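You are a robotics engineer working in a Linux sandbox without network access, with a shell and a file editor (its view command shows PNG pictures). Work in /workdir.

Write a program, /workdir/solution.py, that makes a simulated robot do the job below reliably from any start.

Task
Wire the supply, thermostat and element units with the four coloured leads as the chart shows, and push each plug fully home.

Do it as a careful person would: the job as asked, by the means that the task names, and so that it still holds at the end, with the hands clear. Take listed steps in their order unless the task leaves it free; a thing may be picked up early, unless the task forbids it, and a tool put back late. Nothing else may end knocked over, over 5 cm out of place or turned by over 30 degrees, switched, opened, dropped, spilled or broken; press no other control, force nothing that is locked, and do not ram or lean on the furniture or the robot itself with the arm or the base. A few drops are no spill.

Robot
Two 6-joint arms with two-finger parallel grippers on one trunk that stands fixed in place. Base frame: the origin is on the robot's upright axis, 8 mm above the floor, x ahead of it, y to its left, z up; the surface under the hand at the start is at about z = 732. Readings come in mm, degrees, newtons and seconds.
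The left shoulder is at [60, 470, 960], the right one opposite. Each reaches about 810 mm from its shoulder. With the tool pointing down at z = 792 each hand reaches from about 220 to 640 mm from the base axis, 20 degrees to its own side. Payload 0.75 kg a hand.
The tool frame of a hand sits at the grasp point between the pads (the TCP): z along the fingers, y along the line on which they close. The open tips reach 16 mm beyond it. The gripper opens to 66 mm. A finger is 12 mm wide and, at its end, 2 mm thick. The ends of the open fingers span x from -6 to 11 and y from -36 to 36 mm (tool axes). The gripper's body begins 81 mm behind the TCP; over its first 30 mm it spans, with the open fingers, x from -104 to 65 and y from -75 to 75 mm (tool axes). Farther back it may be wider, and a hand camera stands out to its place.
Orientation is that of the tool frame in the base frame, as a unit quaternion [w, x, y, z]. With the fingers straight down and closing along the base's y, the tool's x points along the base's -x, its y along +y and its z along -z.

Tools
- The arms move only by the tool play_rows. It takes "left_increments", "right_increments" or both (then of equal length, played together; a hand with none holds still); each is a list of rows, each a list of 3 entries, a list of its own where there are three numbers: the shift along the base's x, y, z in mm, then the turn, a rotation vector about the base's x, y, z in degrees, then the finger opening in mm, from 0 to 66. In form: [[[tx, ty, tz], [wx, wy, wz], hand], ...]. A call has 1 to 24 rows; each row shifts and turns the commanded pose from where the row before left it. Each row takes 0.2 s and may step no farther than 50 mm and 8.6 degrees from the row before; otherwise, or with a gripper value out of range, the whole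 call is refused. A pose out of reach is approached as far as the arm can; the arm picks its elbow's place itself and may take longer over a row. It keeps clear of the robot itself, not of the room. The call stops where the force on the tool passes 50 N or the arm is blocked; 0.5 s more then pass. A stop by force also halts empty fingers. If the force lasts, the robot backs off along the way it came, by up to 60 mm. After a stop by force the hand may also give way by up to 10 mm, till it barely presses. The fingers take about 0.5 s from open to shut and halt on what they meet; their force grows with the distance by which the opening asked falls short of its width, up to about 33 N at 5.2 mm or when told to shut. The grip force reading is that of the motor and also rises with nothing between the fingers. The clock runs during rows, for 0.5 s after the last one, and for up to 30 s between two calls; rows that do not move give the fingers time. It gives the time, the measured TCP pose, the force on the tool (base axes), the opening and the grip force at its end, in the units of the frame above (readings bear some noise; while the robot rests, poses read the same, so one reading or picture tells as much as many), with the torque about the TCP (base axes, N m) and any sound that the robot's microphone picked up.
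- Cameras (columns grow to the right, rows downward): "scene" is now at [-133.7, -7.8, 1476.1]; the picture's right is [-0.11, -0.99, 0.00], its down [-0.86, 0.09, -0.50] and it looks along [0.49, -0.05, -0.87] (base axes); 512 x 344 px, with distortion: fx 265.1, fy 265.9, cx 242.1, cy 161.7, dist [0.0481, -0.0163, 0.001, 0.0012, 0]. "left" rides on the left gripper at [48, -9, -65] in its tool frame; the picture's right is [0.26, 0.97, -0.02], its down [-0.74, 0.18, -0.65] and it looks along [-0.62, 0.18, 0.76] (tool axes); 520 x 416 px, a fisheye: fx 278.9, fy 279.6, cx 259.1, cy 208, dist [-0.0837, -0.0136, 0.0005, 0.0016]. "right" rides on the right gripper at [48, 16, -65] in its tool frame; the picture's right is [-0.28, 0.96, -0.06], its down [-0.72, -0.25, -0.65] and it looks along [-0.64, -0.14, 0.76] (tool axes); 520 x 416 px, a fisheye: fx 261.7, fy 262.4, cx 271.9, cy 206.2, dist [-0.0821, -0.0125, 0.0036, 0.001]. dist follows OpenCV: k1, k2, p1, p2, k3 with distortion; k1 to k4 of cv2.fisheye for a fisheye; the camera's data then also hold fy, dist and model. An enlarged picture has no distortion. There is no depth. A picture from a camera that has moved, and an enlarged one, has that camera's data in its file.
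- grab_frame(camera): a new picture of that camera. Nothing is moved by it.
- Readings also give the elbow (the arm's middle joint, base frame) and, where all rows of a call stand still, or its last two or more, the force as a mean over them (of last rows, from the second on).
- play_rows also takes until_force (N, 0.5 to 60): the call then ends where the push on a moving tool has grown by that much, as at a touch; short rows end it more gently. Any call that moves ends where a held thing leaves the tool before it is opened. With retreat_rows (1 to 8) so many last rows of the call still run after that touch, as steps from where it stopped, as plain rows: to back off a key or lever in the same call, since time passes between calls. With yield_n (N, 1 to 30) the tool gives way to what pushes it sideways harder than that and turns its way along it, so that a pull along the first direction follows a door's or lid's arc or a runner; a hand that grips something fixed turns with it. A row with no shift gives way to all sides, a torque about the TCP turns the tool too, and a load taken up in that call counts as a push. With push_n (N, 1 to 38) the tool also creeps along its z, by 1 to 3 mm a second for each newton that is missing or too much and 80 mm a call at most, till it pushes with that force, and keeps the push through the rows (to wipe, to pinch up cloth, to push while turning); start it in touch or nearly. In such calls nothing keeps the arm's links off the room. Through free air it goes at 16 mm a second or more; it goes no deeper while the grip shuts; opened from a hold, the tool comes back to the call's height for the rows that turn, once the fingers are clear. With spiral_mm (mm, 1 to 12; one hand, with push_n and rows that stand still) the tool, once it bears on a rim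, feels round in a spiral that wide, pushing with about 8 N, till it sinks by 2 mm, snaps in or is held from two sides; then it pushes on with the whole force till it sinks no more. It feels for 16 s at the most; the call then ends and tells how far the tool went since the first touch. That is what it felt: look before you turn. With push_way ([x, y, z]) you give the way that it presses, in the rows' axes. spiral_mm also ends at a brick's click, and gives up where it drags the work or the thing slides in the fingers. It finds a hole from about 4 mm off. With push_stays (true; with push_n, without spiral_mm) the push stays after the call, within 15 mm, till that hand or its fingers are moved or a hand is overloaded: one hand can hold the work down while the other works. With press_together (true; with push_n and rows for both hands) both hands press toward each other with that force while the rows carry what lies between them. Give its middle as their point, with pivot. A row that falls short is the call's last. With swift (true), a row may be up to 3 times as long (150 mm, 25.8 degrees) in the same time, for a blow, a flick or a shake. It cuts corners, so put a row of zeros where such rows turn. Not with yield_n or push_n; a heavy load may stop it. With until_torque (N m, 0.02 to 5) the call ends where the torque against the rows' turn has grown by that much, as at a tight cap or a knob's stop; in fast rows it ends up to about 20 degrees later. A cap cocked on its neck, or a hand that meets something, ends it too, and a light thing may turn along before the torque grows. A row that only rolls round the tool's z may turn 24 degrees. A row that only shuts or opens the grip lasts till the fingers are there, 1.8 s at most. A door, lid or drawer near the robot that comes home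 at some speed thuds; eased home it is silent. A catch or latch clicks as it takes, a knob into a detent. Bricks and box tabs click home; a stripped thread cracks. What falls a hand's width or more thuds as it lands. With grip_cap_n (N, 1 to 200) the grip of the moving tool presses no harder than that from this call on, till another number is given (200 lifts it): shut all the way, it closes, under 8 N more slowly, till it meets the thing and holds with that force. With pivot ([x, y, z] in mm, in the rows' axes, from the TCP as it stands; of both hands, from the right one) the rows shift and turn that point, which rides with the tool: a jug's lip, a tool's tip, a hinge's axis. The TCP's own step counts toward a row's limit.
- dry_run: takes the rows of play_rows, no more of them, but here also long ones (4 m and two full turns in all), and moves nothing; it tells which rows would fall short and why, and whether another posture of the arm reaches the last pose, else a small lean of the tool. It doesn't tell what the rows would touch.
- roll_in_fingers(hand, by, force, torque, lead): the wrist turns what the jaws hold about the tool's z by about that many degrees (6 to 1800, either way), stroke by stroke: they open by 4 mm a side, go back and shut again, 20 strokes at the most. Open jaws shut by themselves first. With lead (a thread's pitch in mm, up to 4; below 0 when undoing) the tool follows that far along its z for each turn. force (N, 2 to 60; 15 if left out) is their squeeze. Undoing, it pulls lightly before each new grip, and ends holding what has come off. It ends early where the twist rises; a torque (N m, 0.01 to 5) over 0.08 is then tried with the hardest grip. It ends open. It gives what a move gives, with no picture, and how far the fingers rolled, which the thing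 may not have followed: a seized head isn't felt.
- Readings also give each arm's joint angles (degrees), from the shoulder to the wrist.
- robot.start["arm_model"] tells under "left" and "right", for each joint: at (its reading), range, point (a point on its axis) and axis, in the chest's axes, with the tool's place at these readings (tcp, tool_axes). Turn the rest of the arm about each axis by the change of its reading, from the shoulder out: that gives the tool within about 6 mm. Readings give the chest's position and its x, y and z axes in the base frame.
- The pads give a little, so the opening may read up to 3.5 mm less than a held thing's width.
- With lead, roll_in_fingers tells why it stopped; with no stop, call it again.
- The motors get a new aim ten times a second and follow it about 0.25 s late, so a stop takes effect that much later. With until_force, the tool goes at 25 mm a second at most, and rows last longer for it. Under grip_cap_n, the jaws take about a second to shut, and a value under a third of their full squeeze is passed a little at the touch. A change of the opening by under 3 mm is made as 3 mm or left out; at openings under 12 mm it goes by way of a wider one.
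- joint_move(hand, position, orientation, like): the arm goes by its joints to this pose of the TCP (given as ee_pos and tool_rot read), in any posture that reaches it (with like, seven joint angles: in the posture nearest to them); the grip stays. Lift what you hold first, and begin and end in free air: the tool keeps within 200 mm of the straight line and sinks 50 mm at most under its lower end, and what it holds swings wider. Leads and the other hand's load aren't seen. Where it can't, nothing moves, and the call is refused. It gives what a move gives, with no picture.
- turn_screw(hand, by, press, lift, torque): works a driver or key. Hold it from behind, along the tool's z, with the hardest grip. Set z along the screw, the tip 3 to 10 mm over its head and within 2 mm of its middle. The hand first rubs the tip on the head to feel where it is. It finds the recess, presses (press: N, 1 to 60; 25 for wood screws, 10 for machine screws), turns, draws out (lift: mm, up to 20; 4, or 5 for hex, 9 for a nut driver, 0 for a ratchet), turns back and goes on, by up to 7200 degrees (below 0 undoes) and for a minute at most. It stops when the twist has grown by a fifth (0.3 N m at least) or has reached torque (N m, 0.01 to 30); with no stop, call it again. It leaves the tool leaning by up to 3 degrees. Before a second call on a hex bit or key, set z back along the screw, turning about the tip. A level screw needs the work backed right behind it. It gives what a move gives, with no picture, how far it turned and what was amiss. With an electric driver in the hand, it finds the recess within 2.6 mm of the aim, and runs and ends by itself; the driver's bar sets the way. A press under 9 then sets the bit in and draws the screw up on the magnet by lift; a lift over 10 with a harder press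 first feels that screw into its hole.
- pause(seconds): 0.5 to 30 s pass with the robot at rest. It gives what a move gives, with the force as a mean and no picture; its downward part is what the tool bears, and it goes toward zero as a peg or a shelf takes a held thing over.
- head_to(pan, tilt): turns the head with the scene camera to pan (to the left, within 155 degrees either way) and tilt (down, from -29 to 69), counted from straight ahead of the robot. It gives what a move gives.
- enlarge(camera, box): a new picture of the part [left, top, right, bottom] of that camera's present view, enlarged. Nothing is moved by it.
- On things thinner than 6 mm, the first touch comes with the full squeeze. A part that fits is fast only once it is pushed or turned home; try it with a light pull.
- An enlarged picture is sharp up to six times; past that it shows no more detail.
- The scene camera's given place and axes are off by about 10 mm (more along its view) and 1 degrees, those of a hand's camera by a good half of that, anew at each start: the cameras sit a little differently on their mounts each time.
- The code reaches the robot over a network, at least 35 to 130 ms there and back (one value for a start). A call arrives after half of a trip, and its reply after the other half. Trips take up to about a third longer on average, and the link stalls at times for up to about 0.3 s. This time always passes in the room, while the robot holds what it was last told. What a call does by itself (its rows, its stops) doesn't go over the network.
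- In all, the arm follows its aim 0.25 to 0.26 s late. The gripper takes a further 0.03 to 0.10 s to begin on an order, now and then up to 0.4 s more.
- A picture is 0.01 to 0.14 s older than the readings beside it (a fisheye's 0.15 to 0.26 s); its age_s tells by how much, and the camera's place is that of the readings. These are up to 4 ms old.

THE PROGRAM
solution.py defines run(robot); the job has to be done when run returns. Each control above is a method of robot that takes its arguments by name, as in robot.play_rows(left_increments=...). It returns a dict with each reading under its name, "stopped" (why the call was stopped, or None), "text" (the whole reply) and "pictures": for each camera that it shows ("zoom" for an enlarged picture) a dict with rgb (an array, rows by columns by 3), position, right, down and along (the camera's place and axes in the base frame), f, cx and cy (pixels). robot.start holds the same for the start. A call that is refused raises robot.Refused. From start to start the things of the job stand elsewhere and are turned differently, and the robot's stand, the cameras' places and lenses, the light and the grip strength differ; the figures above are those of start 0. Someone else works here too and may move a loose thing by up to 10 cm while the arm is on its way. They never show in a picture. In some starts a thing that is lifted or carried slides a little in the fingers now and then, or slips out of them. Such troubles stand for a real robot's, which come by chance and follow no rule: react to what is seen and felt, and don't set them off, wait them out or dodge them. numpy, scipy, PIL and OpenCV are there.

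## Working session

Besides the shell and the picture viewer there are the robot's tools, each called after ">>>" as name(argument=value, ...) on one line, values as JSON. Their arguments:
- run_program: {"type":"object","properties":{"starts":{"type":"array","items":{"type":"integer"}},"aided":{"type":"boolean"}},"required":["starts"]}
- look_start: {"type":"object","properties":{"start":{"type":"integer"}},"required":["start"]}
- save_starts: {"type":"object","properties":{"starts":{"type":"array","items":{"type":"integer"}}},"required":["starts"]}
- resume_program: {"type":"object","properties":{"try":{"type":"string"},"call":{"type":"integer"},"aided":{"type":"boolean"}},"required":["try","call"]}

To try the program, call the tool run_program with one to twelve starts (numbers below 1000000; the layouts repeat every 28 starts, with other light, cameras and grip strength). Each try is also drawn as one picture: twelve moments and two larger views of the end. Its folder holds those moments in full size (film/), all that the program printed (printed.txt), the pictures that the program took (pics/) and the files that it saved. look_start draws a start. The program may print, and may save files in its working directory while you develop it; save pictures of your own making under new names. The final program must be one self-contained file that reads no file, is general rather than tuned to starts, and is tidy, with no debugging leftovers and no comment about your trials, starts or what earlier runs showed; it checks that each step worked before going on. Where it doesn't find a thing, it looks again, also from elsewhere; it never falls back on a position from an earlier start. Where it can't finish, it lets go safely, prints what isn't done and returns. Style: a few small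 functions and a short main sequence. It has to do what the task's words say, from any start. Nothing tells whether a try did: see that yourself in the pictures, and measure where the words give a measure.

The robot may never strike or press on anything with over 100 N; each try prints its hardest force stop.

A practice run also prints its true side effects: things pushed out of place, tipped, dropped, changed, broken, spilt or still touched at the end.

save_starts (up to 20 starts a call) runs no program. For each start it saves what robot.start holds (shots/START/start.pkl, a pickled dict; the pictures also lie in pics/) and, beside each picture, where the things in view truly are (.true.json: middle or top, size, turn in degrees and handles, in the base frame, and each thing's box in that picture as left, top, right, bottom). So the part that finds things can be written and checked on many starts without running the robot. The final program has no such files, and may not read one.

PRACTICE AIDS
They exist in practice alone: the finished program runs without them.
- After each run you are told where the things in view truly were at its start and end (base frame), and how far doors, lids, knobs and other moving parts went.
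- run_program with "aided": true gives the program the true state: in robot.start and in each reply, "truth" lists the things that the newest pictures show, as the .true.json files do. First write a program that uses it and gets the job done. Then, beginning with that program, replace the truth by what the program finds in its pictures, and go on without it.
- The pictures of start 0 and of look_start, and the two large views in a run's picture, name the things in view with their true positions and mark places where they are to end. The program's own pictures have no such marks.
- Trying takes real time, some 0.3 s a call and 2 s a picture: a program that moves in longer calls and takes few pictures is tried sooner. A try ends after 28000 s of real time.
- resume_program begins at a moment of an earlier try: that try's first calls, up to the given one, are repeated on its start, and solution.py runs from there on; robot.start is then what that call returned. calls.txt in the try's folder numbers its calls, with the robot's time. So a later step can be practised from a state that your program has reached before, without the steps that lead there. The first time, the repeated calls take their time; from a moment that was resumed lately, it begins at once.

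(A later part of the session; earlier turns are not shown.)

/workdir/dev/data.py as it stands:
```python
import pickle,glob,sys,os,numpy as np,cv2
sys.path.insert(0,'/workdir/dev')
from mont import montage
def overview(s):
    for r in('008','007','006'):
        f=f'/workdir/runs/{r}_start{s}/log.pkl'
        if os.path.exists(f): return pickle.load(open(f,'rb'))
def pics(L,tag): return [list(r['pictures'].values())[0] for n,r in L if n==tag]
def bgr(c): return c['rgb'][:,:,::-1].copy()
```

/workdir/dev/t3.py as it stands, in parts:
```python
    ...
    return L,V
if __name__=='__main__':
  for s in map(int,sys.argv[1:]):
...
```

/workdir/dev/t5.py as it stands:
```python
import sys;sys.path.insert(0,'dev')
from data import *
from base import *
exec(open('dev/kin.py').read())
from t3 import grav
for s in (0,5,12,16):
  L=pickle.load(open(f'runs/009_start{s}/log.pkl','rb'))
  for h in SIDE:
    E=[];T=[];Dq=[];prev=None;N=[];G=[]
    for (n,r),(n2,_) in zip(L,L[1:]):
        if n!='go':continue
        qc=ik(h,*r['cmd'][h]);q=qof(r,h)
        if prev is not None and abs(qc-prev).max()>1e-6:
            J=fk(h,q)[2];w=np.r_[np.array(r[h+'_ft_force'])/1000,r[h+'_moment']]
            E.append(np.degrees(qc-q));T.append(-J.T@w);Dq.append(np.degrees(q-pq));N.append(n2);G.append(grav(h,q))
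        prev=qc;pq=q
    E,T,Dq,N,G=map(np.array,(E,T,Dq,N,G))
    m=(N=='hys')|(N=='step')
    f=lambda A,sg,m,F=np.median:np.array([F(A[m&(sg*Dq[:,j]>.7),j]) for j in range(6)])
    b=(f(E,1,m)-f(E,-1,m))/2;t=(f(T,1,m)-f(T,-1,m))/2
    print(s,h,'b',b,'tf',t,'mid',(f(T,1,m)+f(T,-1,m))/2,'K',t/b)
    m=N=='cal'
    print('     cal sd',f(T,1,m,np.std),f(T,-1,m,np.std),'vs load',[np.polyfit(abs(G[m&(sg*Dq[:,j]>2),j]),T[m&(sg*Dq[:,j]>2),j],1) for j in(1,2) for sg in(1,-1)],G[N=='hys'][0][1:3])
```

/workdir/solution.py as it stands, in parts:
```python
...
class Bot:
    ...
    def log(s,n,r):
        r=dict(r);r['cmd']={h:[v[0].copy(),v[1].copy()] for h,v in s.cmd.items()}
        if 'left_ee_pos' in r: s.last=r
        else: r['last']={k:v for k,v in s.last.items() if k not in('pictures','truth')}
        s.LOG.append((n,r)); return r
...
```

View /workdir/view/a.png

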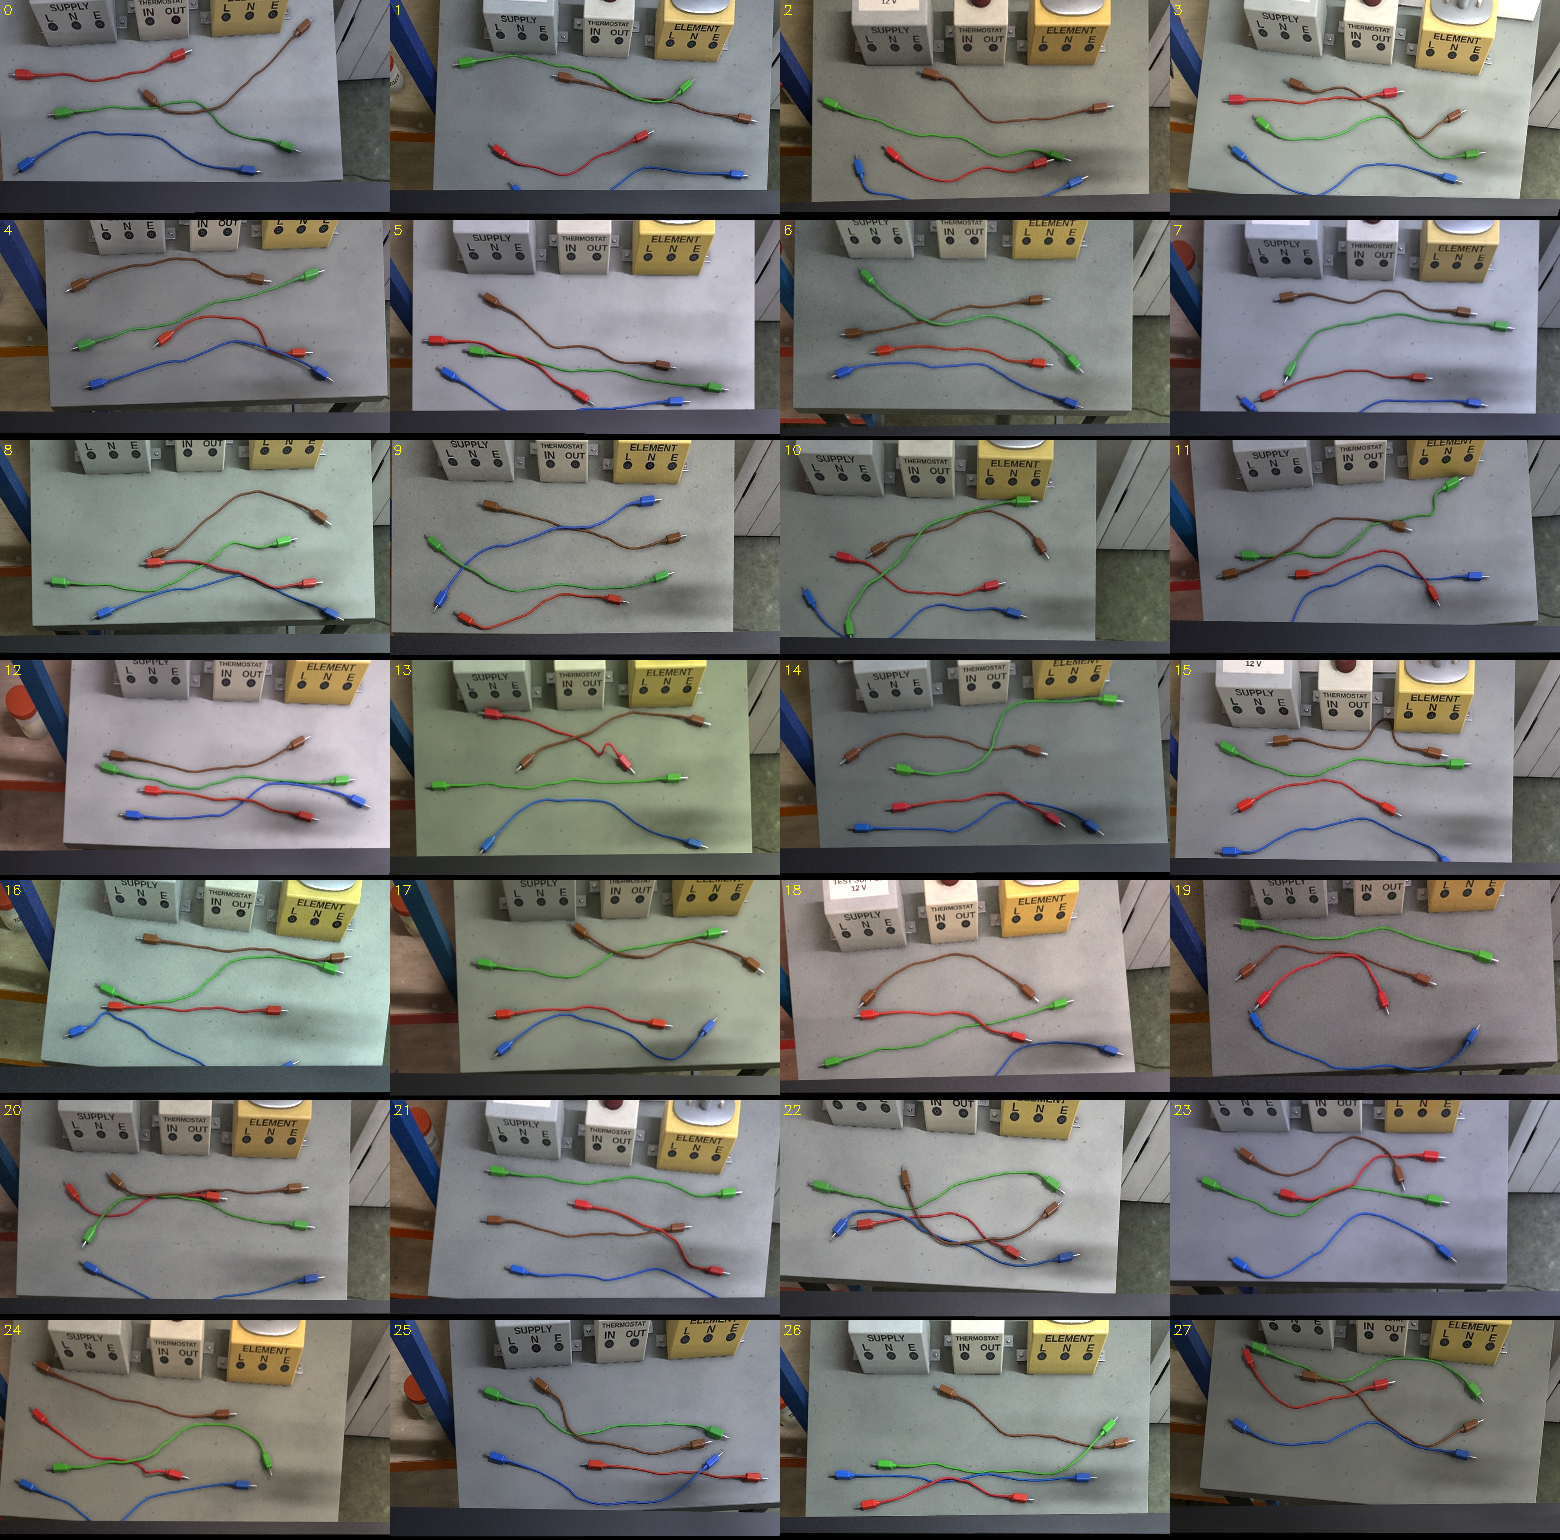

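```bash
cd /workdir
sed -i "s/J=fk(h,q)\[2\];w=np.r_\[np.array(r\[h+'_ft_force'\])\/1000,r\[h+'_moment'\]\]/p,R,J=fk(h,q);F=np.array(r.get(h+'_mean force',r[h+'_ft_force']))\/1000;w=np.r_[F,np.cross(-199.7*R[:,2],F)+r[h+'_moment']]/" dev/t5.py; python3 dev/t5.py | sed 's/array//g'
```

```text
0 left b [0.1  0.76 0.48 0.11 0.24 0.17] tf [ 0.15  2.23  1.19  0.1   0.32 -0.07] mid [-0.01 -0.7  -0.15  0.01 -0.01 -0.  ] K [ 1.49  2.93  2.46  0.85  1.34 -0.38]
     cal sd [0.13 0.16 0.19 0.08 0.04 0.05] [0.1  1.38 0.28 0.09 0.32 0.07] vs load [([0.12, 0.89]), ([-0.21, -0.69]), ([-0.26,  1.78]), ([ 0.04, -1.24])] [5.46 2.39]
0 right b [0.13 0.88 0.47 0.05 0.15 0.12] tf [ 0.13  2.77  1.24  0.08  0.27 -0.05] mid [ 0.02 -0.85 -0.18 -0.01 -0.   -0.01] K [ 1.02  3.15  2.64  1.67  1.8  -0.42]
     cal sd [0.13 0.59 0.97 0.07 0.14 0.05] [0.16 1.27 0.59 0.08 0.23 0.05] vs load [([0.07, 1.14]), ([-0.62,  0.59]), ([-0.17,  1.19]), ([ 0.27, -1.89])] [6.94 2.81]
5 left b [0.11 0.7  0.32 0.01 0.2  0.13] tf [ 0.13  2.27  0.98  0.09  0.26 -0.06] mid [-0.03 -0.73 -0.11  0.01  0.01  0.01] K [ 1.2   3.23  3.04  8.87  1.28 -0.46]
     cal sd [0.16 0.22 0.78 0.06 0.08 0.05] [0.12 1.48 0.32 0.09 0.25 0.03] vs load [([0.12, 0.8 ]), ([ 0.16, -2.37]), ([-1.39,  4.61]), ([-0.09, -0.6 ])] [5.82 2.48]
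5 right b [0.17 0.7  0.45 0.04 0.17 0.08] tf [ 0.11  2.18  1.3   0.08  0.32 -0.06] mid [ 0.06 -0.77 -0.19 -0.   -0.01 -0.  ] K [ 0.61  3.11  2.9   2.15  1.82 -0.75]
     cal sd [0.08 0.28 1.1  0.08 0.17 0.07] [0.16 1.47 0.23 0.08 0.3  0.04] vs load [([0.19, 0.34]), ([-0.34, -0.12]), ([ 0.41, -0.74]), ([ 0.32, -2.02])] [5.86 2.48]
12 left b [ 0.09  0.86  0.55 -0.05  0.17  0.14] tf [ 0.12  2.54  1.37  0.1   0.25 -0.06] mid [-0.03 -0.88 -0.15  0.   -0.    0.  ] K [ 1.39  2.96  2.5  -1.95  1.45 -0.42]
     cal sd [0.11 0.2  0.69 0.07 0.08 0.06] [0.08 1.69 0.39 0.1  0.23 0.05] vs load [([0.18, 0.38]), ([ 0.03, -1.65]), ([-0.77,  3.23]), ([ 0.04, -1.37])] [7.02 2.89]
12 right b [0.13 0.7  0.36 0.08 0.18 0.18] tf [ 0.15  2.14  1.31  0.08  0.32 -0.05] mid [ 0.01 -0.67 -0.13 -0.01  0.01  0.  ] K [ 1.19  3.07  3.64  1.02  1.75 -0.29]
     cal sd [0.12 0.19 0.97 0.03 0.04 0.04] [0.08 0.4  0.2  0.1  0.3  0.04] vs load [([0.18, 0.48]), ([-0.35, -0.97]), ([-1.26,  4.36]), ([ 0.24, -1.79])] [5.22 2.44]
16 left b [0.15 0.87 0.41 0.1  0.18 0.05] tf [ 0.14  2.71  1.02  0.09  0.34 -0.05] mid [-0.03 -0.91 -0.18  0.01  0.    0.01] K [ 0.93  3.1   2.46  0.89  1.92 -1.07]
     cal sd [0.12 0.23 0.52 0.07 0.11 0.05] [0.12 1.47 0.29 0.07 0.32 0.05] vs load [([0.19, 0.42]), ([-0.07, -1.89]), ([-0.73,  2.86]), ([ 0.21, -1.6 ])] [6.8  2.76]
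16 right b [0.15 0.63 0.41 0.15 0.26 0.2 ] tf [ 0.14  2.03  1.38  0.09  0.3  -0.06] mid [ 0.   -0.66 -0.14 -0.02  0.02 -0.01] K [ 0.95  3.2   3.34  0.58  1.17 -0.3 ]
     cal sd [0.12 0.27 0.92 0.06 0.02 0.04] [0.1  0.57 0.31 0.12 0.28 0.07] vs load [([0.2 , 0.32]), ([-0.07, -1.92]), ([-0.9 ,  3.32]), ([ 0.16, -1.62])] [5.09 2.3 ]
```

```bash
cd /workdir && df -h . | tail -1; du -sh runs
mkdir -p src && cat > src/10_core.py <<'E'
"""Wire the supply, thermostat and element units with the four leads as the chart shows.

Lengths are in mm, angles in degrees, forces in newtons; a pose is a 4 x 4 matrix.
"""
import itertools
from collections import namedtuple

import cv2
import numpy as np
from numpy.linalg import inv, norm
from scipy.optimize import least_squares
from scipy.spatial.transform import Rotation


class Setback(Exception):
    """A step did not come out as meant."""


# ---------------------------------------------------------------- geometry

def pose(position=(0, 0, 0), axes=np.eye(3)):
    result = np.eye(4)
    result[:3, :3], result[:3, 3] = axes, position
    return result


def shift(x=0.0, y=0.0, z=0.0):
    return pose((x, y, z))


def turn(axis, angle):
    """The pose that turns about axis 0, 1 or 2."""
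    a, b = (axis + 1) % 3, (axis + 2) % 3
    result = np.eye(4)
    result[a, a] = result[b, b] = np.cos(np.radians(angle))
    result[b, a] = np.sin(np.radians(angle))
    result[a, b] = -result[b, a]
    return result


def nudge(values):
    """The pose of a shift and a rotation vector."""
    return pose(values[:3], cv2.Rodrigues(np.radians(values[3:6]))[0])


def difference(to, start):
    """The shift and rotation vector, in base axes, that lead from one pose to another."""
    spin = Rotation.from_matrix(to[:3, :3] @ start[:3, :3].T).as_rotvec(degrees=True)
    return np.r_[to[:3, 3] - start[:3, 3], spin]


def apply(frame, points):
    return np.asarray(points, float) @ frame[:3, :3].T + frame[:3, 3]


def heading(vector):
    return np.degrees(np.arctan2(vector[1], vector[0]))


def lattice(xs, ys, zs):
    """All points with these coordinates; an axis with one value is left out of the shape."""
    return np.stack(np.meshgrid(xs, ys, zs, indexing="ij"), -1).squeeze().astype(float)


# ---------------------------------------------------------------- arm kinematics

JOINT_AXES = (2, 1, 1, 2, 1, 2)
LINKS = [shift(), shift(59.5, 0, 300), shift(z=200), shift(z=100), shift(z=104.7), shift(z=95)]
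UPPER_ARM, ELBOW_OFFSET, FOREARM, HAND = 305.84, 11.218, 300.0, 199.7
REACH = 598.0                                          # shoulder to wrist
STIFFNESS = np.array([1.5, 3.0, 3.0, 1.5, 1.5, 0.6])   # N m a degree
PLAY = np.array([0.08, 0.6, 0.32, 0.05, 0.17, 0.08])   # lead of the aim that overcomes friction
BIAS = np.array([0, -0.25, -0.05, 0, 0, 0])            # lead of the aim in the middle of that play


def forward(shoulder, joints):
    """The tool's pose, and its Jacobian in metres and radians."""
    frame, origins, axes = pose(shoulder), [], []
    for axis, angle, link in zip(JOINT_AXES, joints, LINKS):
        origins.append(frame[:3, 3])
        axes.append(frame[:3, axis])
        frame = frame @ turn(axis, angle) @ link
    return frame, np.hstack([np.cross(axes, frame[:3, 3] - origins) / 1000, axes]).T


def wrist_of(tool):
    return tool[:3, 3] - HAND * tool[:3, 2]


def inverse(shoulder, tool):
    """The elbow-up joint angles for a pose of the tool."""
    wrist = wrist_of(tool) - shoulder
    span = min(norm(wrist), UPPER_ARM + FOREARM - 0.01)
    slope = np.degrees(np.arccos(wrist[2] / norm(wrist)))
    lift, drop = (np.degrees(np.arccos((a * a + span * span - b * b) / (2 * a * span)))
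                  for a, b in ((UPPER_ARM, FOREARM), (FOREARM, UPPER_ARM)))
    upper, fore = slope - lift - ELBOW_OFFSET, slope + drop
    hand = (turn(2, heading(wrist)) @ turn(1, fore)).T @ tool
    return np.array([heading(wrist), upper, fore - upper, heading(hand[:, 2]),
                     np.degrees(np.arccos(hand[2, 2])), heading([-hand[2, 0], hand[2, 1]])])


# ---------------------------------------------------------------- cameras

class Picture:
    """An enlarged picture, which has no distortion, and where it was taken from."""

    def __init__(self, data, camera):
        self.rgb, self.focus, self.centre = data["rgb"], data["f"], (data["cx"], data["cy"])
        self.camera, self.joints, self.read = camera, camera.joints(), camera_pose(data)
        self.pose = camera.corrected(self.read, self.joints, camera.errors)

    def project(self, points, place=None):
        local = apply(inv(self.pose if place is None else place), points)
        return local[..., :2] / np.maximum(local[..., 2:], 1) * self.focus + self.centre

    def rays(self, pixels):
        local = np.c_[(np.atleast_2d(pixels) - self.centre) / self.focus, np.ones(len(pixels))]
        return local / norm(local, axis=1, keepdims=True) @ self.pose[:3, :3].T

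    def sample(self, image, points):
        """The values of an image of this picture at a two-dimensional array of points."""
        pixels = self.project(points).astype(np.float32)
        return cv2.remap(image, pixels[..., 0], pixels[..., 1], cv2.INTER_LINEAR)

    def grey(self):
        return cv2.cvtColor(self.rgb, cv2.COLOR_RGB2GRAY).astype(np.float32)


def camera_pose(data):
    axes = Rotation.from_matrix(np.c_[data["right"], data["down"], data["along"]])
    return pose(data["position"], axes.as_matrix())


class Head:
    """The scene camera; its errors are those of its place on the mount."""
    spread = np.array([8, 8, 14, 1, 1, 1.0])

    def __init__(self, robot):
        self.robot, self.name, self.errors = robot, "scene", np.zeros(6)
        robot.head_to(pan=0, tilt=50)
        self.lens = robot.grab_frame(camera="scene")["pictures"]["scene"]

    def joints(self):
        return None

    def corrected(self, read, joints, errors):
        return read @ nudge(errors)

    def eye(self):
        return self.corrected(camera_pose(self.lens), None, self.errors)


def frame_pixels(camera, points):
    """Where points lie in a camera's whole, distorted view."""
    local, lens = apply(inv(camera.eye()), np.reshape(points, (-1, 3))), camera.lens
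    aside = norm(local[:, :2], axis=1, keepdims=True) + 1e-9
    angle = np.minimum(np.arctan2(aside, local[:, 2:]), 0.95)
    radius = angle if lens.get("model") == "fisheye" else np.tan(angle)
    radius = radius * (1 + lens.get("dist", [0])[0] * radius ** 2)
    return local[:, :2] / aside * radius * lens["f"] + (lens["cx"], lens["cy"])


def look(camera, points):
    """A picture enlarged on these points."""
    pixels, size = frame_pixels(camera, points), np.array(camera.lens["rgb"].shape[1::-1])
    low = np.clip(pixels.min(0), 0, size - 30)
    high = np.clip(pixels.max(0), low + 30, size)
    reply = camera.robot.enlarge(camera=camera.name, box=[int(v) for v in (*low, *high)])
    return Picture(reply["pictures"]["zoom"], camera)


# ---------------------------------------------------------------- arms

class Arm:
    """An arm and its camera; its errors are six joint offsets and the camera's place."""
    spread = np.array([0.7, 0.7, 0.7, 2.5, 2.5, 2.5, 5, 5, 5, 0.5, 0.5, 0.5])

    def __init__(self, robot, name):
        self.robot, self.name, self.reply = robot, name, robot.start
        self.side = 1 if name == "left" else -1
        self.shoulder = np.add(robot.start["arm_model"][name]["point"][1],
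                               robot.start["chest position"])
        self.lens = robot.grab_frame(camera=name)["pictures"][name]
        self.mount = inv(self.reading()) @ camera_pose(self.lens)
        self.errors, self.opening, self.aim = np.zeros(12), 66.0, self.reading()

    def value(self, key):
        return np.array(self.reply[f"{self.name}_{key}"], float)

    def reading(self):
        return pose(self.value("ee_pos"),
                    Rotation.from_quat(np.roll(self.value("tool_rot"), -1)).as_matrix())

    def joints(self):
        return inverse(self.shoulder, self.reading())

    def tool(self):
        """Where the tool truly is."""
        return forward(self.shoulder, self.joints() + self.errors[:6])[0]

    def corrected(self, read, joints, errors):
        true, told = (forward(self.shoulder, q)[0] for q in (joints + errors[:6], joints))
        return true @ inv(told) @ read @ nudge(errors[6:])

    def eye(self):
        return self.tool() @ self.mount @ nudge(self.errors[6:])

    def force(self):
        return self.value("mean force" if f"{self.name}_mean force" in self.reply else "ft_force")

    def move(self, goal, opening=None, push=(0, 0, 0), step=30.0):
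        """Go to a true pose. The aim leads it by what friction and the wanted push take up."""
        joints, wanted = self.joints(), inverse(self.shoulder, goal) - self.errors[:6]
        travel = wanted - joints
        lead = (inverse(self.shoulder, self.aim) - joints - BIAS) * np.sign(travel)
        most = PLAY * (1.0 if np.any(push) else 2.0)
        lead = np.clip(lead, PLAY * np.minimum(abs(travel) / 0.1, 1), most) * np.sign(travel)
        give = forward(self.shoulder, wanted)[1][:3].T @ push / STIFFNESS
        self.opening = self.opening if opening is None else opening
        self.play(self.path(forward(self.shoulder, wanted + BIAS + lead + give)[0], step))

    def settle(self, goal, within=0.7):
        """Go to a true pose and trim until the readings agree with it."""
        for _ in range(4):
            self.move(goal)
            if norm(difference(goal, self.tool())[:3]) < within:
                break

    def grip(self, opening):
        self.opening = opening
        self.play([self.aim])
        return float(self.value("width"))

    def path(self, end, step):
        """Poses on a straight line from the aim, turning the way that the joints allow."""
        first, last = inverse(self.shoulder, self.aim), inverse(self.shoulder, end)
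        swing = (last - first) @ (1, 0, 0, 0, 0, -1)
        change = difference(end, pose(self.aim[:3, 3], (turn(2, swing) @ self.aim)[:3, :3]))
        rest = turn(2, -swing)[:3, :3] @ change[3:]
        count = 1 + int(max(norm(change[:3]) / step, norm(rest + (0, 0, swing)) / 7.5))
        poses = []
        for part in np.arange(1, count + 1) / count:
            tool = turn(2, swing * part) @ nudge(np.r_[0, 0, 0, rest * part]) @ self.aim
            tool[:3, 3] = self.aim[:3, 3] + change[:3] * part
            wrist = wrist_of(tool) - self.shoulder
            tool[:3, 3] -= wrist * max(0, 1 - (REACH + 6) / norm(wrist))
            poses.append(tool)
        return poses

    def play(self, poses):
        steps = [difference(b, a) for a, b in zip([self.aim] + poses, poses)] + [np.zeros(6)] * 2
        rows = [[s[:3].tolist(), s[3:].tolist(), float(self.opening)] for s in steps]
        for first in range(0, len(rows), 24):
            self.reply = self.robot.play_rows(**{f"{self.name}_increments": rows[first:first + 24]})
            if self.reply["stopped"]:
                self.aim = self.felt_aim()
                raise Setback(f"the {self.name} arm was stopped: {self.reply['stopped']}")
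        drift = nudge(0.15 * difference(self.felt_aim(), poses[-1]))
        self.aim = pose(poses[-1][:3, 3] + drift[:3, 3], (drift @ poses[-1])[:3, :3])

    def felt_aim(self):
        """The commanded pose, reckoned from the motors' effort."""
        tool, jacobian = forward(self.shoulder, self.joints())
        lever = (wrist_of(tool) - tool[:3, 3]) / 1000
        wrench = np.r_[self.force(), np.cross(lever, self.force()) + self.value("moment")]
        return forward(self.shoulder, self.joints() - jacobian.T @ wrench / STIFFNESS)[0]


def hand_pose(yaw, tilt, lean=0.0):
    """Fingers down, the camera looking along yaw; tilt swings them ahead, lean to the left."""
    return turn(2, yaw) @ turn(0, lean) @ turn(1, 180 - tilt)


def park(arm):
    arm.move(shift(270, 320 * arm.side, 980) @ hand_pose(0, 0), 66, step=45)


E
cat > src/20_rig.py <<'E'
# ---------------------------------------------------------------- the units and their sockets

UNIT_PLACES = np.array([1, 1, 1, 0, 0, -1, -1, -1])
SOCKET_PLACES = np.array([45, 0, -45, 25, -25, 45, 0, -45])   # from the middle of the unit
SOCKET_NAMES = ("supply L", "supply N", "supply E", "thermostat IN", "thermostat OUT",
                "element L", "element N", "element E")
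DISC_RADIUS, SOCKET_HEIGHT = 9.0, 44.0

Sighting = namedtuple("Sighting", "picture sockets pixels")


class Rig:
    """The row of units. Its frame lies mid-way along the sockets, x pointing into them."""
    spread = np.array([30, 30, 30, 5, 10, 0.05])

    def __init__(self, values):
        self.values, (self.yaw, self.spacing, self.scale) = np.array(values), values[3:]
        self.frame = shift(*values[:3]) @ turn(2, self.yaw)
        self.places = UNIT_PLACES * self.spacing + SOCKET_PLACES * self.scale
        self.points = apply(self.frame, lattice(0, self.places, 0))
        self.table = values[2] - SOCKET_HEIGHT

    def socket(self, index):
        return self.frame @ shift(y=self.places[index])


def find_discs(picture, frame, half_width, half_height):
    """The points of an upright plane at which the picture shows a socket's dark disc."""
    grid = apply(frame, lattice(0, np.arange(-half_width, half_width, 0.7),
                                np.arange(-half_height, half_height, 0.7)))
    flat = np.log(picture.sample(picture.grey(), grid) + 8)
    radius = norm(np.mgrid[-17:18, -17:18], axis=0) * 0.7
    model = (radius > DISC_RADIUS) + 0.35 * (abs(radius - 2.7) < 0.7)
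    model = cv2.GaussianBlur((model - model.mean()).astype(np.float32), (0, 0), 1.2)
    match = cv2.matchTemplate(flat, model, cv2.TM_CCOEFF_NORMED)
    contrast = cv2.matchTemplate(flat, model - model.mean(), cv2.TM_CCORR) / (model ** 2).sum()
    peaks = (match == cv2.dilate(match, np.ones((25, 25)))) & (match > 0.76) & (contrast > 0.25)
    return grid[17:-17, 17:-17][peaks][np.argsort(-match[peaks])]


def disc_centre(picture, frame):
    """The exact middle of the disc that shows near a frame's origin, or None."""
    angles = np.linspace(0, 2 * np.pi, 90, endpoint=False)
    spokes = np.c_[0 * angles, np.cos(angles), np.sin(angles)]
    terms = np.c_[spokes + (1, 0, 0), np.cos(2 * angles), np.sin(2 * angles)]
    radii = np.linspace(0.65, 1.35, 100) * DISC_RADIUS
    for _ in range(2):
        shades = picture.sample(picture.grey(), apply(frame, spokes[:, None] * radii[:, None]))
        rim = radii[np.gradient(cv2.GaussianBlur(shades, (25, 3), 0), axis=1).argmax(1)]
        fit = least_squares(lambda v: terms @ v - rim, [np.median(rim), 0, 0, 0, 0],
                            lambda v: terms.copy(), loss="cauchy", f_scale=0.15)
        frame = frame @ shift(0, *fit.x[1:3])
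    return frame[:3, 3] if np.mean(abs(fit.fun) < 0.25) > 0.7 else None


def sight(picture, rig, sockets, slack):
    """Measure a group of sockets that shows within slack of its expected place, or None."""
    expected = rig.points[sockets]
    middle = pose(expected.mean(0), rig.frame[:3, :3])
    found = find_discs(picture, middle, np.ptp(rig.places[sockets]) / 2 + slack + 15, slack + 15)
    for offset in sorted(found - expected[0], key=norm):
        gaps = norm(found - (expected + offset)[:, None], axis=2)
        if gaps.min(1).max() < 3 + 0.2 * slack:
            centres = [disc_centre(picture, pose(p, middle[:3, :3])) for p in found[gaps.argmin(1)]]
            if all(centre is not None for centre in centres):
                return Sighting(picture, sockets, picture.project(centres))
    return None


def adjust(rig, cameras, sightings):
    """Fit the rig's place and the errors of the cameras and arms to all sightings."""
    parts = np.cumsum([6] + [len(camera.errors) for camera in cameras])[:-1]
    spread = np.concatenate([Rig.spread] + [camera.spread for camera in cameras])
    prior = np.r_[rig.values, np.zeros(len(spread) - 6)]

    def misfit(values):
        place, *errors = np.split(values, parts)
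        points, result = Rig(place).points, [(values - prior) / spread]
        for picture, sockets, pixels in sightings:
            eye = picture.camera.corrected(picture.read, picture.joints,
                                           errors[cameras.index(picture.camera)])
            noise = picture.focus * (0.0005 + 0.1 / norm(points[sockets[0]] - eye[:3, 3]))
            result.append((picture.project(points[sockets], eye) - pixels).ravel() / noise)
        return np.concatenate(result)

    start = np.concatenate([rig.values] + [camera.errors for camera in cameras])
    fit = least_squares(misfit, start, x_scale=spread, max_nfev=6)
    place, *errors = np.split(fit.x, parts)
    for camera, values in zip(cameras, errors):
        camera.errors = values
    return Rig(place), np.sqrt(np.mean(fit.fun[len(spread):] ** 2))


def find_rig(head):
    """A first estimate of the rig from the row of eight discs in the scene camera's view."""
    for x, half_width in ((510, 360), (450, 330), (580, 330), (510, 460)):
        plane = shift(x, 0, 780)
        picture = look(head, apply(plane, lattice(0, (-half_width, half_width), (-80, 80))))
        found = find_discs(picture, plane, half_width + 20, 160)[:8]
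        if len(found) < 8:
            continue
        found = found[np.argsort(-found[:, 1])]
        pixels, usual = picture.project(found), np.r_[found.mean(0)[:2], 785, 0, 165, 0.97]
        fit = least_squares(lambda v: np.r_[(picture.project(Rig(v).points) - pixels).ravel(),
                                            (v - usual) / (200, 200, 15, 20, 3, 0.05)], usual)
        if abs(fit.fun[:16]).max() < 2.5:
            return Rig(fit.x)
    raise Setback("the eight sockets are not in view")


# Unit looked at (1 the arm's own, 0 the middle one), yaw, tilt, lean, distance, and the angle
# by which the unit lies ahead of the fingers' direction; for the left arm.
VIEWS = ((1, 0, 35, 0, 300, 10), (1, -45, 30, 0, 280, 10), (0, -50, 35, 0, 400, 15),
         (0, -20, 40, 0, 260, 10), (0, 10, 15, -10, 330, 45), (1, 45, 30, 0, 280, 10),
         (1, 10, 45, 25, 320, 10), (1, -20, 5, 10, 230, 38), (1, 0, 45, -25, 320, 10),
         (1, 25, 10, -20, 220, 38), (1, 0, 20, 0, 170, 40), (0, 0, 20, -25, 180, 40))


def sight_units(camera, rig, units, slack):
    """Sightings of those of the units that lie in the camera's view."""
    size, result = np.array(camera.lens["rgb"].shape[1::-1]), []
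    for unit in units:
        sockets = np.flatnonzero(UNIT_PLACES == unit)
        if norm(frame_pixels(camera, rig.points[sockets]) / size - 0.5, axis=1).max() < 0.45:
            margin = lattice(0, (-1, 1), (-1, 1)).reshape(-1, 1, 3) * (slack + 15)
            result.append(sight(look(camera, rig.points[sockets] + margin), rig, sockets, slack))
    return [sighting for sighting in result if sighting]


def calibrate(head, arms):
    """Look at the sockets from many sides to learn their places and the robot's own errors."""
    rig = find_rig(head)
    sightings = sight_units(head, rig, (1, 0, -1), 15)
    for arm in arms:
        views = 0
        for unit, yaw, tilt, lean, distance, ahead in VIEWS:
            tool = hand_pose(rig.yaw + yaw * arm.side, tilt, lean * arm.side)
            target = shift(*arm.mount[:3, 3]) @ turn(1, -ahead) @ shift(z=distance)
            middle = apply(rig.frame, (0, unit * arm.side * rig.spacing, 0))
            arm.move(shift(*(middle - (tool @ target)[:3, 3])) @ tool, step=40)
            seen = sight_units(arm, rig, (arm.side, 0), (50, 25, 25, 12)[min(views, 3)])
            if seen:
                views, sightings = views + 1, sightings + seen
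                rig, scatter = adjust(rig, [head] + arms, sightings)
        park(arm)
        if views < 6 or scatter > 4:
            raise Setback(f"the {arm.name} camera did not see the sockets well enough")
    return rig


E
cat > dev/wrap.py <<'E'


# ======== practice logger
import pickle as _pk, time as _tm
np.set_printoptions(precision=2, suppress=True, linewidth=200)
class _Log:
    def __init__(s, robot):
        s._r, s.start, s.Refused, s.calls, s.now = robot, robot.start, robot.Refused, [], 0
    def __getattr__(s, name):
        def call(**kw):
            try: r = getattr(s._r, name)(**kw)
            except s.Refused as e:
                s.calls.append((name, kw, {'refused': str(e)})); raise
            s.now = r.get('time_s', s.now)
            s.calls.append((name, kw, {**r, 'pictures': {k: {**v, 'rgb': None} for k, v in r['pictures'].items()}}))
            return r
        return call
_LOG = None
def dbg(*a):
    _DBG.write(' '.join([f'[{len(_LOG.calls)} {_LOG.now:.0f}s]'] + [f'{x:.2f}' if isinstance(x, float) else str(x) for x in a]) + '\n'); _DBG.flush()
_run = run
def run(robot):
    global _LOG, _DBG
    _LOG = _Log(robot); _DBG = getattr(robot, '__dict__', {}).get('dbgfile') or open('dbg.txt', 'w')
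    try: _run(_LOG)
    finally:
        if 'dbgfile' not in getattr(robot, '__dict__', {}):
            _pk.dump(({**robot.start, 'pictures': {}}, _LOG.calls), open('calls.pkl', 'wb'))
E
cat > dev/build.py <<'E'
import sys,glob,os
a=[x for x in sys.argv[1:] if x!='--final']
t=''.join(open(f).read() for f in sorted(glob.glob('/workdir/src/*.py')))
t+=''.join('\n\n'+open(f).read() for f in a)
if '--final' not in sys.argv:
    t+=open('/workdir/dev/wrap.py').read()
    if os.path.exists('/workdir/dev/hooks.py'): t+=open('/workdir/dev/hooks.py').read()
open('/workdir/solution.py','w').write(t.rstrip()+'\n');compile(t,'solution.py','exec');print(len(t.splitlines()),'lines')
E
cat > dev/replay.py <<'E'
"""Offline replay of a logged run: ns=load(path); ns['run'](Fake(dir))"""
import sys,glob,pickle,cv2,numpy as np
class End(BaseException): pass
class Fake:
    class Refused(Exception): pass
    def __init__(s,d,stop=10**9,out=None):
        s.start,s.log=pickle.load(open(d+'/calls.pkl','rb'));s.i=0;s.stop=stop;s.dbgfile=out or sys.stdout
        fs=sorted([f for f in glob.glob(d+'/pics/*.png') if not f.split('/')[-1].startswith('000_')],key=lambda f:int(f.split('/')[-1].split('_')[0]))
        idx=[i for i,c in enumerate(s.log) if c[2].get('pictures')]
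        s.files=dict(zip(idx,fs[len(fs)-len(idx):] if len(fs)>=len(idx) else fs))
    def reply(s,i):
        r=s.log[i][2]
        return {**r,'pictures':{k:{**v,'rgb':cv2.imread(s.files[i])[:,:,::-1].copy()} for k,v in r['pictures'].items()}}
    def __getattr__(s,name):
        def call(**kw):
            if s.i>=min(s.stop,len(s.log)): raise End('end')
            n,k,r=s.log[s.i]
            if n!=name or set(k)!=set(kw): raise End(f'diverged at {s.i}: {name} vs {n}')
            s.i+=1
            if 'refused' in r: raise s.Refused(r['refused'])
            return s.reply(s.i-1)
        return call
def load(path='/workdir/solution.py'):
    ns={'__name__':'sol'};exec(compile(open(path).read(),path,'exec'),ns);return ns
def play(ns,d,**kw):
    try: ns['run'](Fake(d,**kw))
    except End as e: print(e)
if __name__=='__main__': play(load(sys.argv[2] if len(sys.argv)>2 else sys.argv[1]+'/solution.py'),sys.argv[1])
E
cat > dev/e5.py <<'E'
_adj=adjust
def adjust(rig,cams,s):
    t=_tm.process_time();r,e=_adj(rig,cams,s);dbg('adjust',len(s),e,r.values,_tm.process_time()-t);return r,e
def run(robot):
    arms=[Arm(robot,'left'),Arm(robot,'right')]
    for a in arms: park(a)
    head=Head(robot)
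    rig=calibrate(head,arms)
    for c in [head]+arms: dbg(c.name,c.errors)
    dbg('scale %.4f'%rig.scale)
    P=[]
    def keep(tag,p,**k): P.append(dict(tag=tag,rgb=p.rgb,pose=p.pose,focus=p.focus,centre=p.centre,tools=[a.tool() for a in arms],width=[float(a.value('width')) for a in arms],**k))
    T=robot.start['truth'];L,R=arms
    for col in('blue','red','brown','green'):
        pl=[t for t in T if t['name']==col+' plug'][0];ld=[t for t in T if t['name']==col+' lead'][0]
        c=np.array(pl['centre']);e=min(ld['corners'],key=lambda k:norm(c-k));F=shift(*c)@turn(2,heading(c-e))
        if abs(inverse(L.shoulder,F@hand_pose(0,20))[5])>165 or c[0]>420: continue
        box=apply(F,lattice((-40,30),(-15,15),(-8,8)))
        for dz,dx in((80,-50),(35,-15)):
            L.move(F@shift(dx,0,dz)@hand_pose(0,20),26);keep('hover',look(L,box),col=col,F=F)
        if col!='green': L.move(F@shift(-50,0,80)@hand_pose(0,20))
    L.move(F@shift(-13,0,18)@hand_pose(0,20));L.settle(F@shift(-13,0,12)@hand_pose(0,20));keep('hover',look(L,box),col=col,F=F)
    dbg('at',apply(inv(F),L.tool()[:3,3]),L.force())
    dbg('w',L.grip(0),apply(inv(F),L.tool()[:3,3]),L.force());keep('held',look(L,box),col=col,F=F)
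    H=inv(L.tool())@F
    L.move(shift(z=60)@L.tool())
    for yaw,ry in((0,(90,75,105)),(-90,(90,))):
        L.move(shift(340,110,rig.table+110)@hand_pose(yaw,0))
        F=L.tool()@H;box=apply(F,lattice((-40,30),(-15,15),(-8,8)))
        keep('held',look(L,box),col=col,F=F)
        for y in ry:
            R.move(shift(340,110,rig.table+185)@turn(2,y)@shift(-170)@hand_pose(0,55))
            keep('side',look(R,box),col=col,F=F)
            keep('hand',look(R,apply(L.tool(),lattice((-70,70),(-70,70),(-110,20)))))
        park(R)
    _pk.dump((rig.values,P),open('geo.pkl','wb'))
E
python3 dev/build.py dev/e5.py
```

```text
/dev/vda        252G  2.8G   79G   4% /
1.4G	runs
494 lines
```

>>> run_program(starts=[0,12], aided=true)

```text
start 0: the program ran to its end; ended at 124 s after 106 calls; force stops 0; side effects: rig green lead a is still touched; picture: runs/010_start0/film.png
truly, at the start (base frame, mm): blue lead middle [295.0, 122.0, 735.0]; blue plug middle [251.0, 347.0, 739.0], turned -70.0 degrees; blue plug middle [244.0, -112.0, 739.0], turned -121.0 degrees; red lead middle [440.0, 188.0, 736.0]; red plug middle [435.0, 353.0, 739.0], turned -48.0 degrees; red plug middle [477.0, 29.0, 739.0], turned -163.0 degrees; green lead middle [357.0, 37.0, 735.0]; green plug middle [358.0, 275.0, 739.0], turned -10.0 degrees; green plug middle [290.0, -189.0, 739.0], turned -75.0 degrees; brown lead middle [415.0, -71.0, 737.0]; brown plug middle [395.0, 98.0, 739.0], turned -81.0 degrees; brown plug middle [537.0, -220.0, 739.0], turned -103.0 degrees; wiring chart middle [731.0, 56.0, 866.0], turned -85.0 degrees
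truly, at the end (base frame, mm): blue lead middle [295.0, 122.0, 735.0]; blue plug middle [251.0, 347.0, 739.0], turned -72.0 degrees; blue plug middle [244.0, -112.0, 739.0], turned -118.0 degrees; red lead middle [440.0, 188.0, 736.0]; red plug middle [435.0, 353.0, 739.0], turned -48.0 degrees; red plug middle [477.0, 29.0, 739.0], turned -163.0 degrees; green lead middle [284.0, 29.0, 765.0]; green plug middle [339.0, 101.0, 828.0], turned 92.0 degrees; green plug middle [295.0, -200.0, 739.0], turned -158.0 degrees; brown lead middle [415.0, -69.0, 735.0]; brown plug middle [382.0, 105.0, 739.0], turned -71.0 degrees; brown plug middle [537.0, -220.0, 739.0], turned -84.0 degrees; wiring chart middle [731.0, 56.0, 866.0], turned -85.0 degrees

start 12: the program ran to its end; ended at 126 s after 118 calls; force stops 0; side effects: rig green lead a is still touched; picture: runs/010_start12/film.png
truly, at the start (base frame, mm): blue lead middle [313.0, -99.0, 750.0]; blue plug middle [286.0, 138.0, 754.0], turned -38.0 degrees; blue plug middle [306.0, -330.0, 754.0], turned -40.0 degrees; red lead middle [314.0, -65.0, 752.0]; red plug middle [336.0, 100.0, 754.0], turned 67.0 degrees; red plug middle [277.0, -226.0, 754.0], turned -134.0 degrees; green lead middle [356.0, -54.0, 750.0]; green plug middle [384.0, 187.0, 754.0], turned -6.0 degrees; green plug middle [351.0, -298.0, 754.0], turned -85.0 degrees; brown lead middle [390.0, -23.0, 750.0]; brown plug middle [408.0, 170.0, 754.0], turned -13.0 degrees; brown plug middle [432.0, -210.0, 754.0], turned -129.0 degrees; wiring chart middle [747.0, -60.0, 889.0], turned -94.0 degrees
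truly, at the end (base frame, mm): blue lead middle [309.0, -100.0, 750.0]; blue plug middle [285.0, 140.0, 754.0], turned -40.0 degrees; blue plug middle [308.0, -338.0, 754.0], turned 59.0 degrees; red lead middle [314.0, -64.0, 752.0]; red plug middle [336.0, 100.0, 754.0], turned 83.0 degrees; red plug middle [277.0, -226.0, 754.0], turned -122.0 degrees; green lead middle [303.0, 10.0, 780.0]; green plug middle [338.0, 104.0, 838.0], turned 95.0 degrees; green plug middle [348.0, -217.0, 757.0], turned -154.0 degrees; brown lead middle [390.0, -23.0, 750.0]; brown plug middle [408.0, 170.0, 754.0], turned -13.0 degrees; brown plug middle [432.0, -210.0, 754.0], turned -129.0 degrees; wiring chart middle [747.0, -60.0, 889.0], turned -94.0 degrees
```

```bash
cd /workdir; cat runs/010_start0/dbg.txt; tail -9 runs/010_start12/dbg.txt
```

```text
[12 8s] adjust 4 0.06 [511.42  62.75 779.04   3.4  163.11   0.98] 0.08
[15 11s] adjust 5 0.08 [507.69  66.25 772.02   3.45 163.96   0.99] 0.09
[17 13s] adjust 6 0.11 [507.33  66.39 772.57   3.52 163.34   0.98] 0.10
[19 15s] adjust 7 0.16 [509.99  63.59 770.51   3.68 164.78   0.99] 0.12
[22 18s] adjust 8 0.20 [508.75  64.11 772.59   3.67 164.52   0.99] 0.17
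[24 20s] adjust 9 0.35 [511.41  63.37 773.5    3.5  164.95   1.  ] 0.16
[26 23s] adjust 10 0.35 [511.17  63.95 773.06   3.49 164.89   0.99] 0.19
[29 25s] adjust 11 0.49 [511.5   63.54 773.74   3.54 165.12   0.99] 0.21
[31 29s] adjust 12 0.59 [510.79  64.08 774.73   3.53 164.77   0.99] 0.18
[33 31s] adjust 13 0.69 [511.28  63.5  776.73   3.71 165.07   0.99] 0.27
[38 36s] adjust 14 0.72 [511.34  63.46 777.21   3.75 165.01   0.99] 0.37
[41 41s] adjust 15 0.69 [512.53  64.79 777.18   3.91 165.01   0.99] 0.37
[44 44s] adjust 16 0.67 [514.11  66.49 777.25   4.14 165.03   0.99] 0.33
[47 46s] adjust 18 0.64 [510.43  62.39 777.22   3.62 165.03   0.99] 0.37
[50 49s] adjust 20 0.62 [510.56  62.48 777.22   3.64 165.04   0.99] 0.44
[53 52s] adjust 22 0.61 [510.62  62.47 777.18   3.65 165.07   0.99] 0.46
[55 55s] adjust 23 0.64 [510.49  62.71 776.65   3.61 164.99   0.99] 0.49
[58 58s] adjust 25 0.66 [510.34  62.74 776.13   3.58 164.97   0.99] 0.54
[63 65s] adjust 26 0.70 [510.55  62.84 775.88   3.59 165.05   0.99] 0.44
[70 71s] adjust 27 0.73 [510.52  62.73 775.79   3.6  165.06   0.99] 0.44
[71 75s] scene [  0.92   2.19 -10.89  -0.55  -0.11  -0.27]
[71 75s] left [-0.07  0.17 -0.06  0.04 -0.16  0.74 -0.46  4.16  2.05 -0.58  0.07 -0.01]
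[71 75s] right [ 0.92  0.38 -0.2  -2.35 -0.64  3.18  3.77  4.65 -7.88 -0.15 -0.04  0.01]
[71 75s] scale 0.9909
[85 91s] at [-13.02   0.34  12.04] [ 5.67 -5.27 -6.45]
[86 93s] w 12.70 [-13.27  -0.04  12.34] [ 7.92 -7.69 -2.86]
[58 54s] adjust 28 0.40 [518.66 -80.49 792.24  -2.82 164.89   0.97] 0.75
[61 58s] adjust 30 0.50 [518.29 -80.41 791.05  -2.89 164.87   0.97] 0.63
[66 64s] adjust 31 0.53 [518.31 -80.48 790.96  -2.88 164.91   0.97] 0.66
[74 73s] scene [  1.66   0.72 -17.03  -0.07  -0.3    0.74]
[74 73s] left [-0.17 -0.13  0.09  0.21 -0.24  3.4   1.35  1.91 -9.3  -0.45  0.03  0.21]
[74 73s] right [-0.64  0.08 -0.3   1.54  0.83  2.05  0.85  1.06  3.5  -0.29 -0.19 -0.07]
[74 73s] scale 0.9666
[97 96s] at [-12.96   0.27  12.25] [-4.14  4.25  3.12]
[98 97s] w 12.30 [-12.7    0.14  12.25] [-4.3   4.31  2.66]
```

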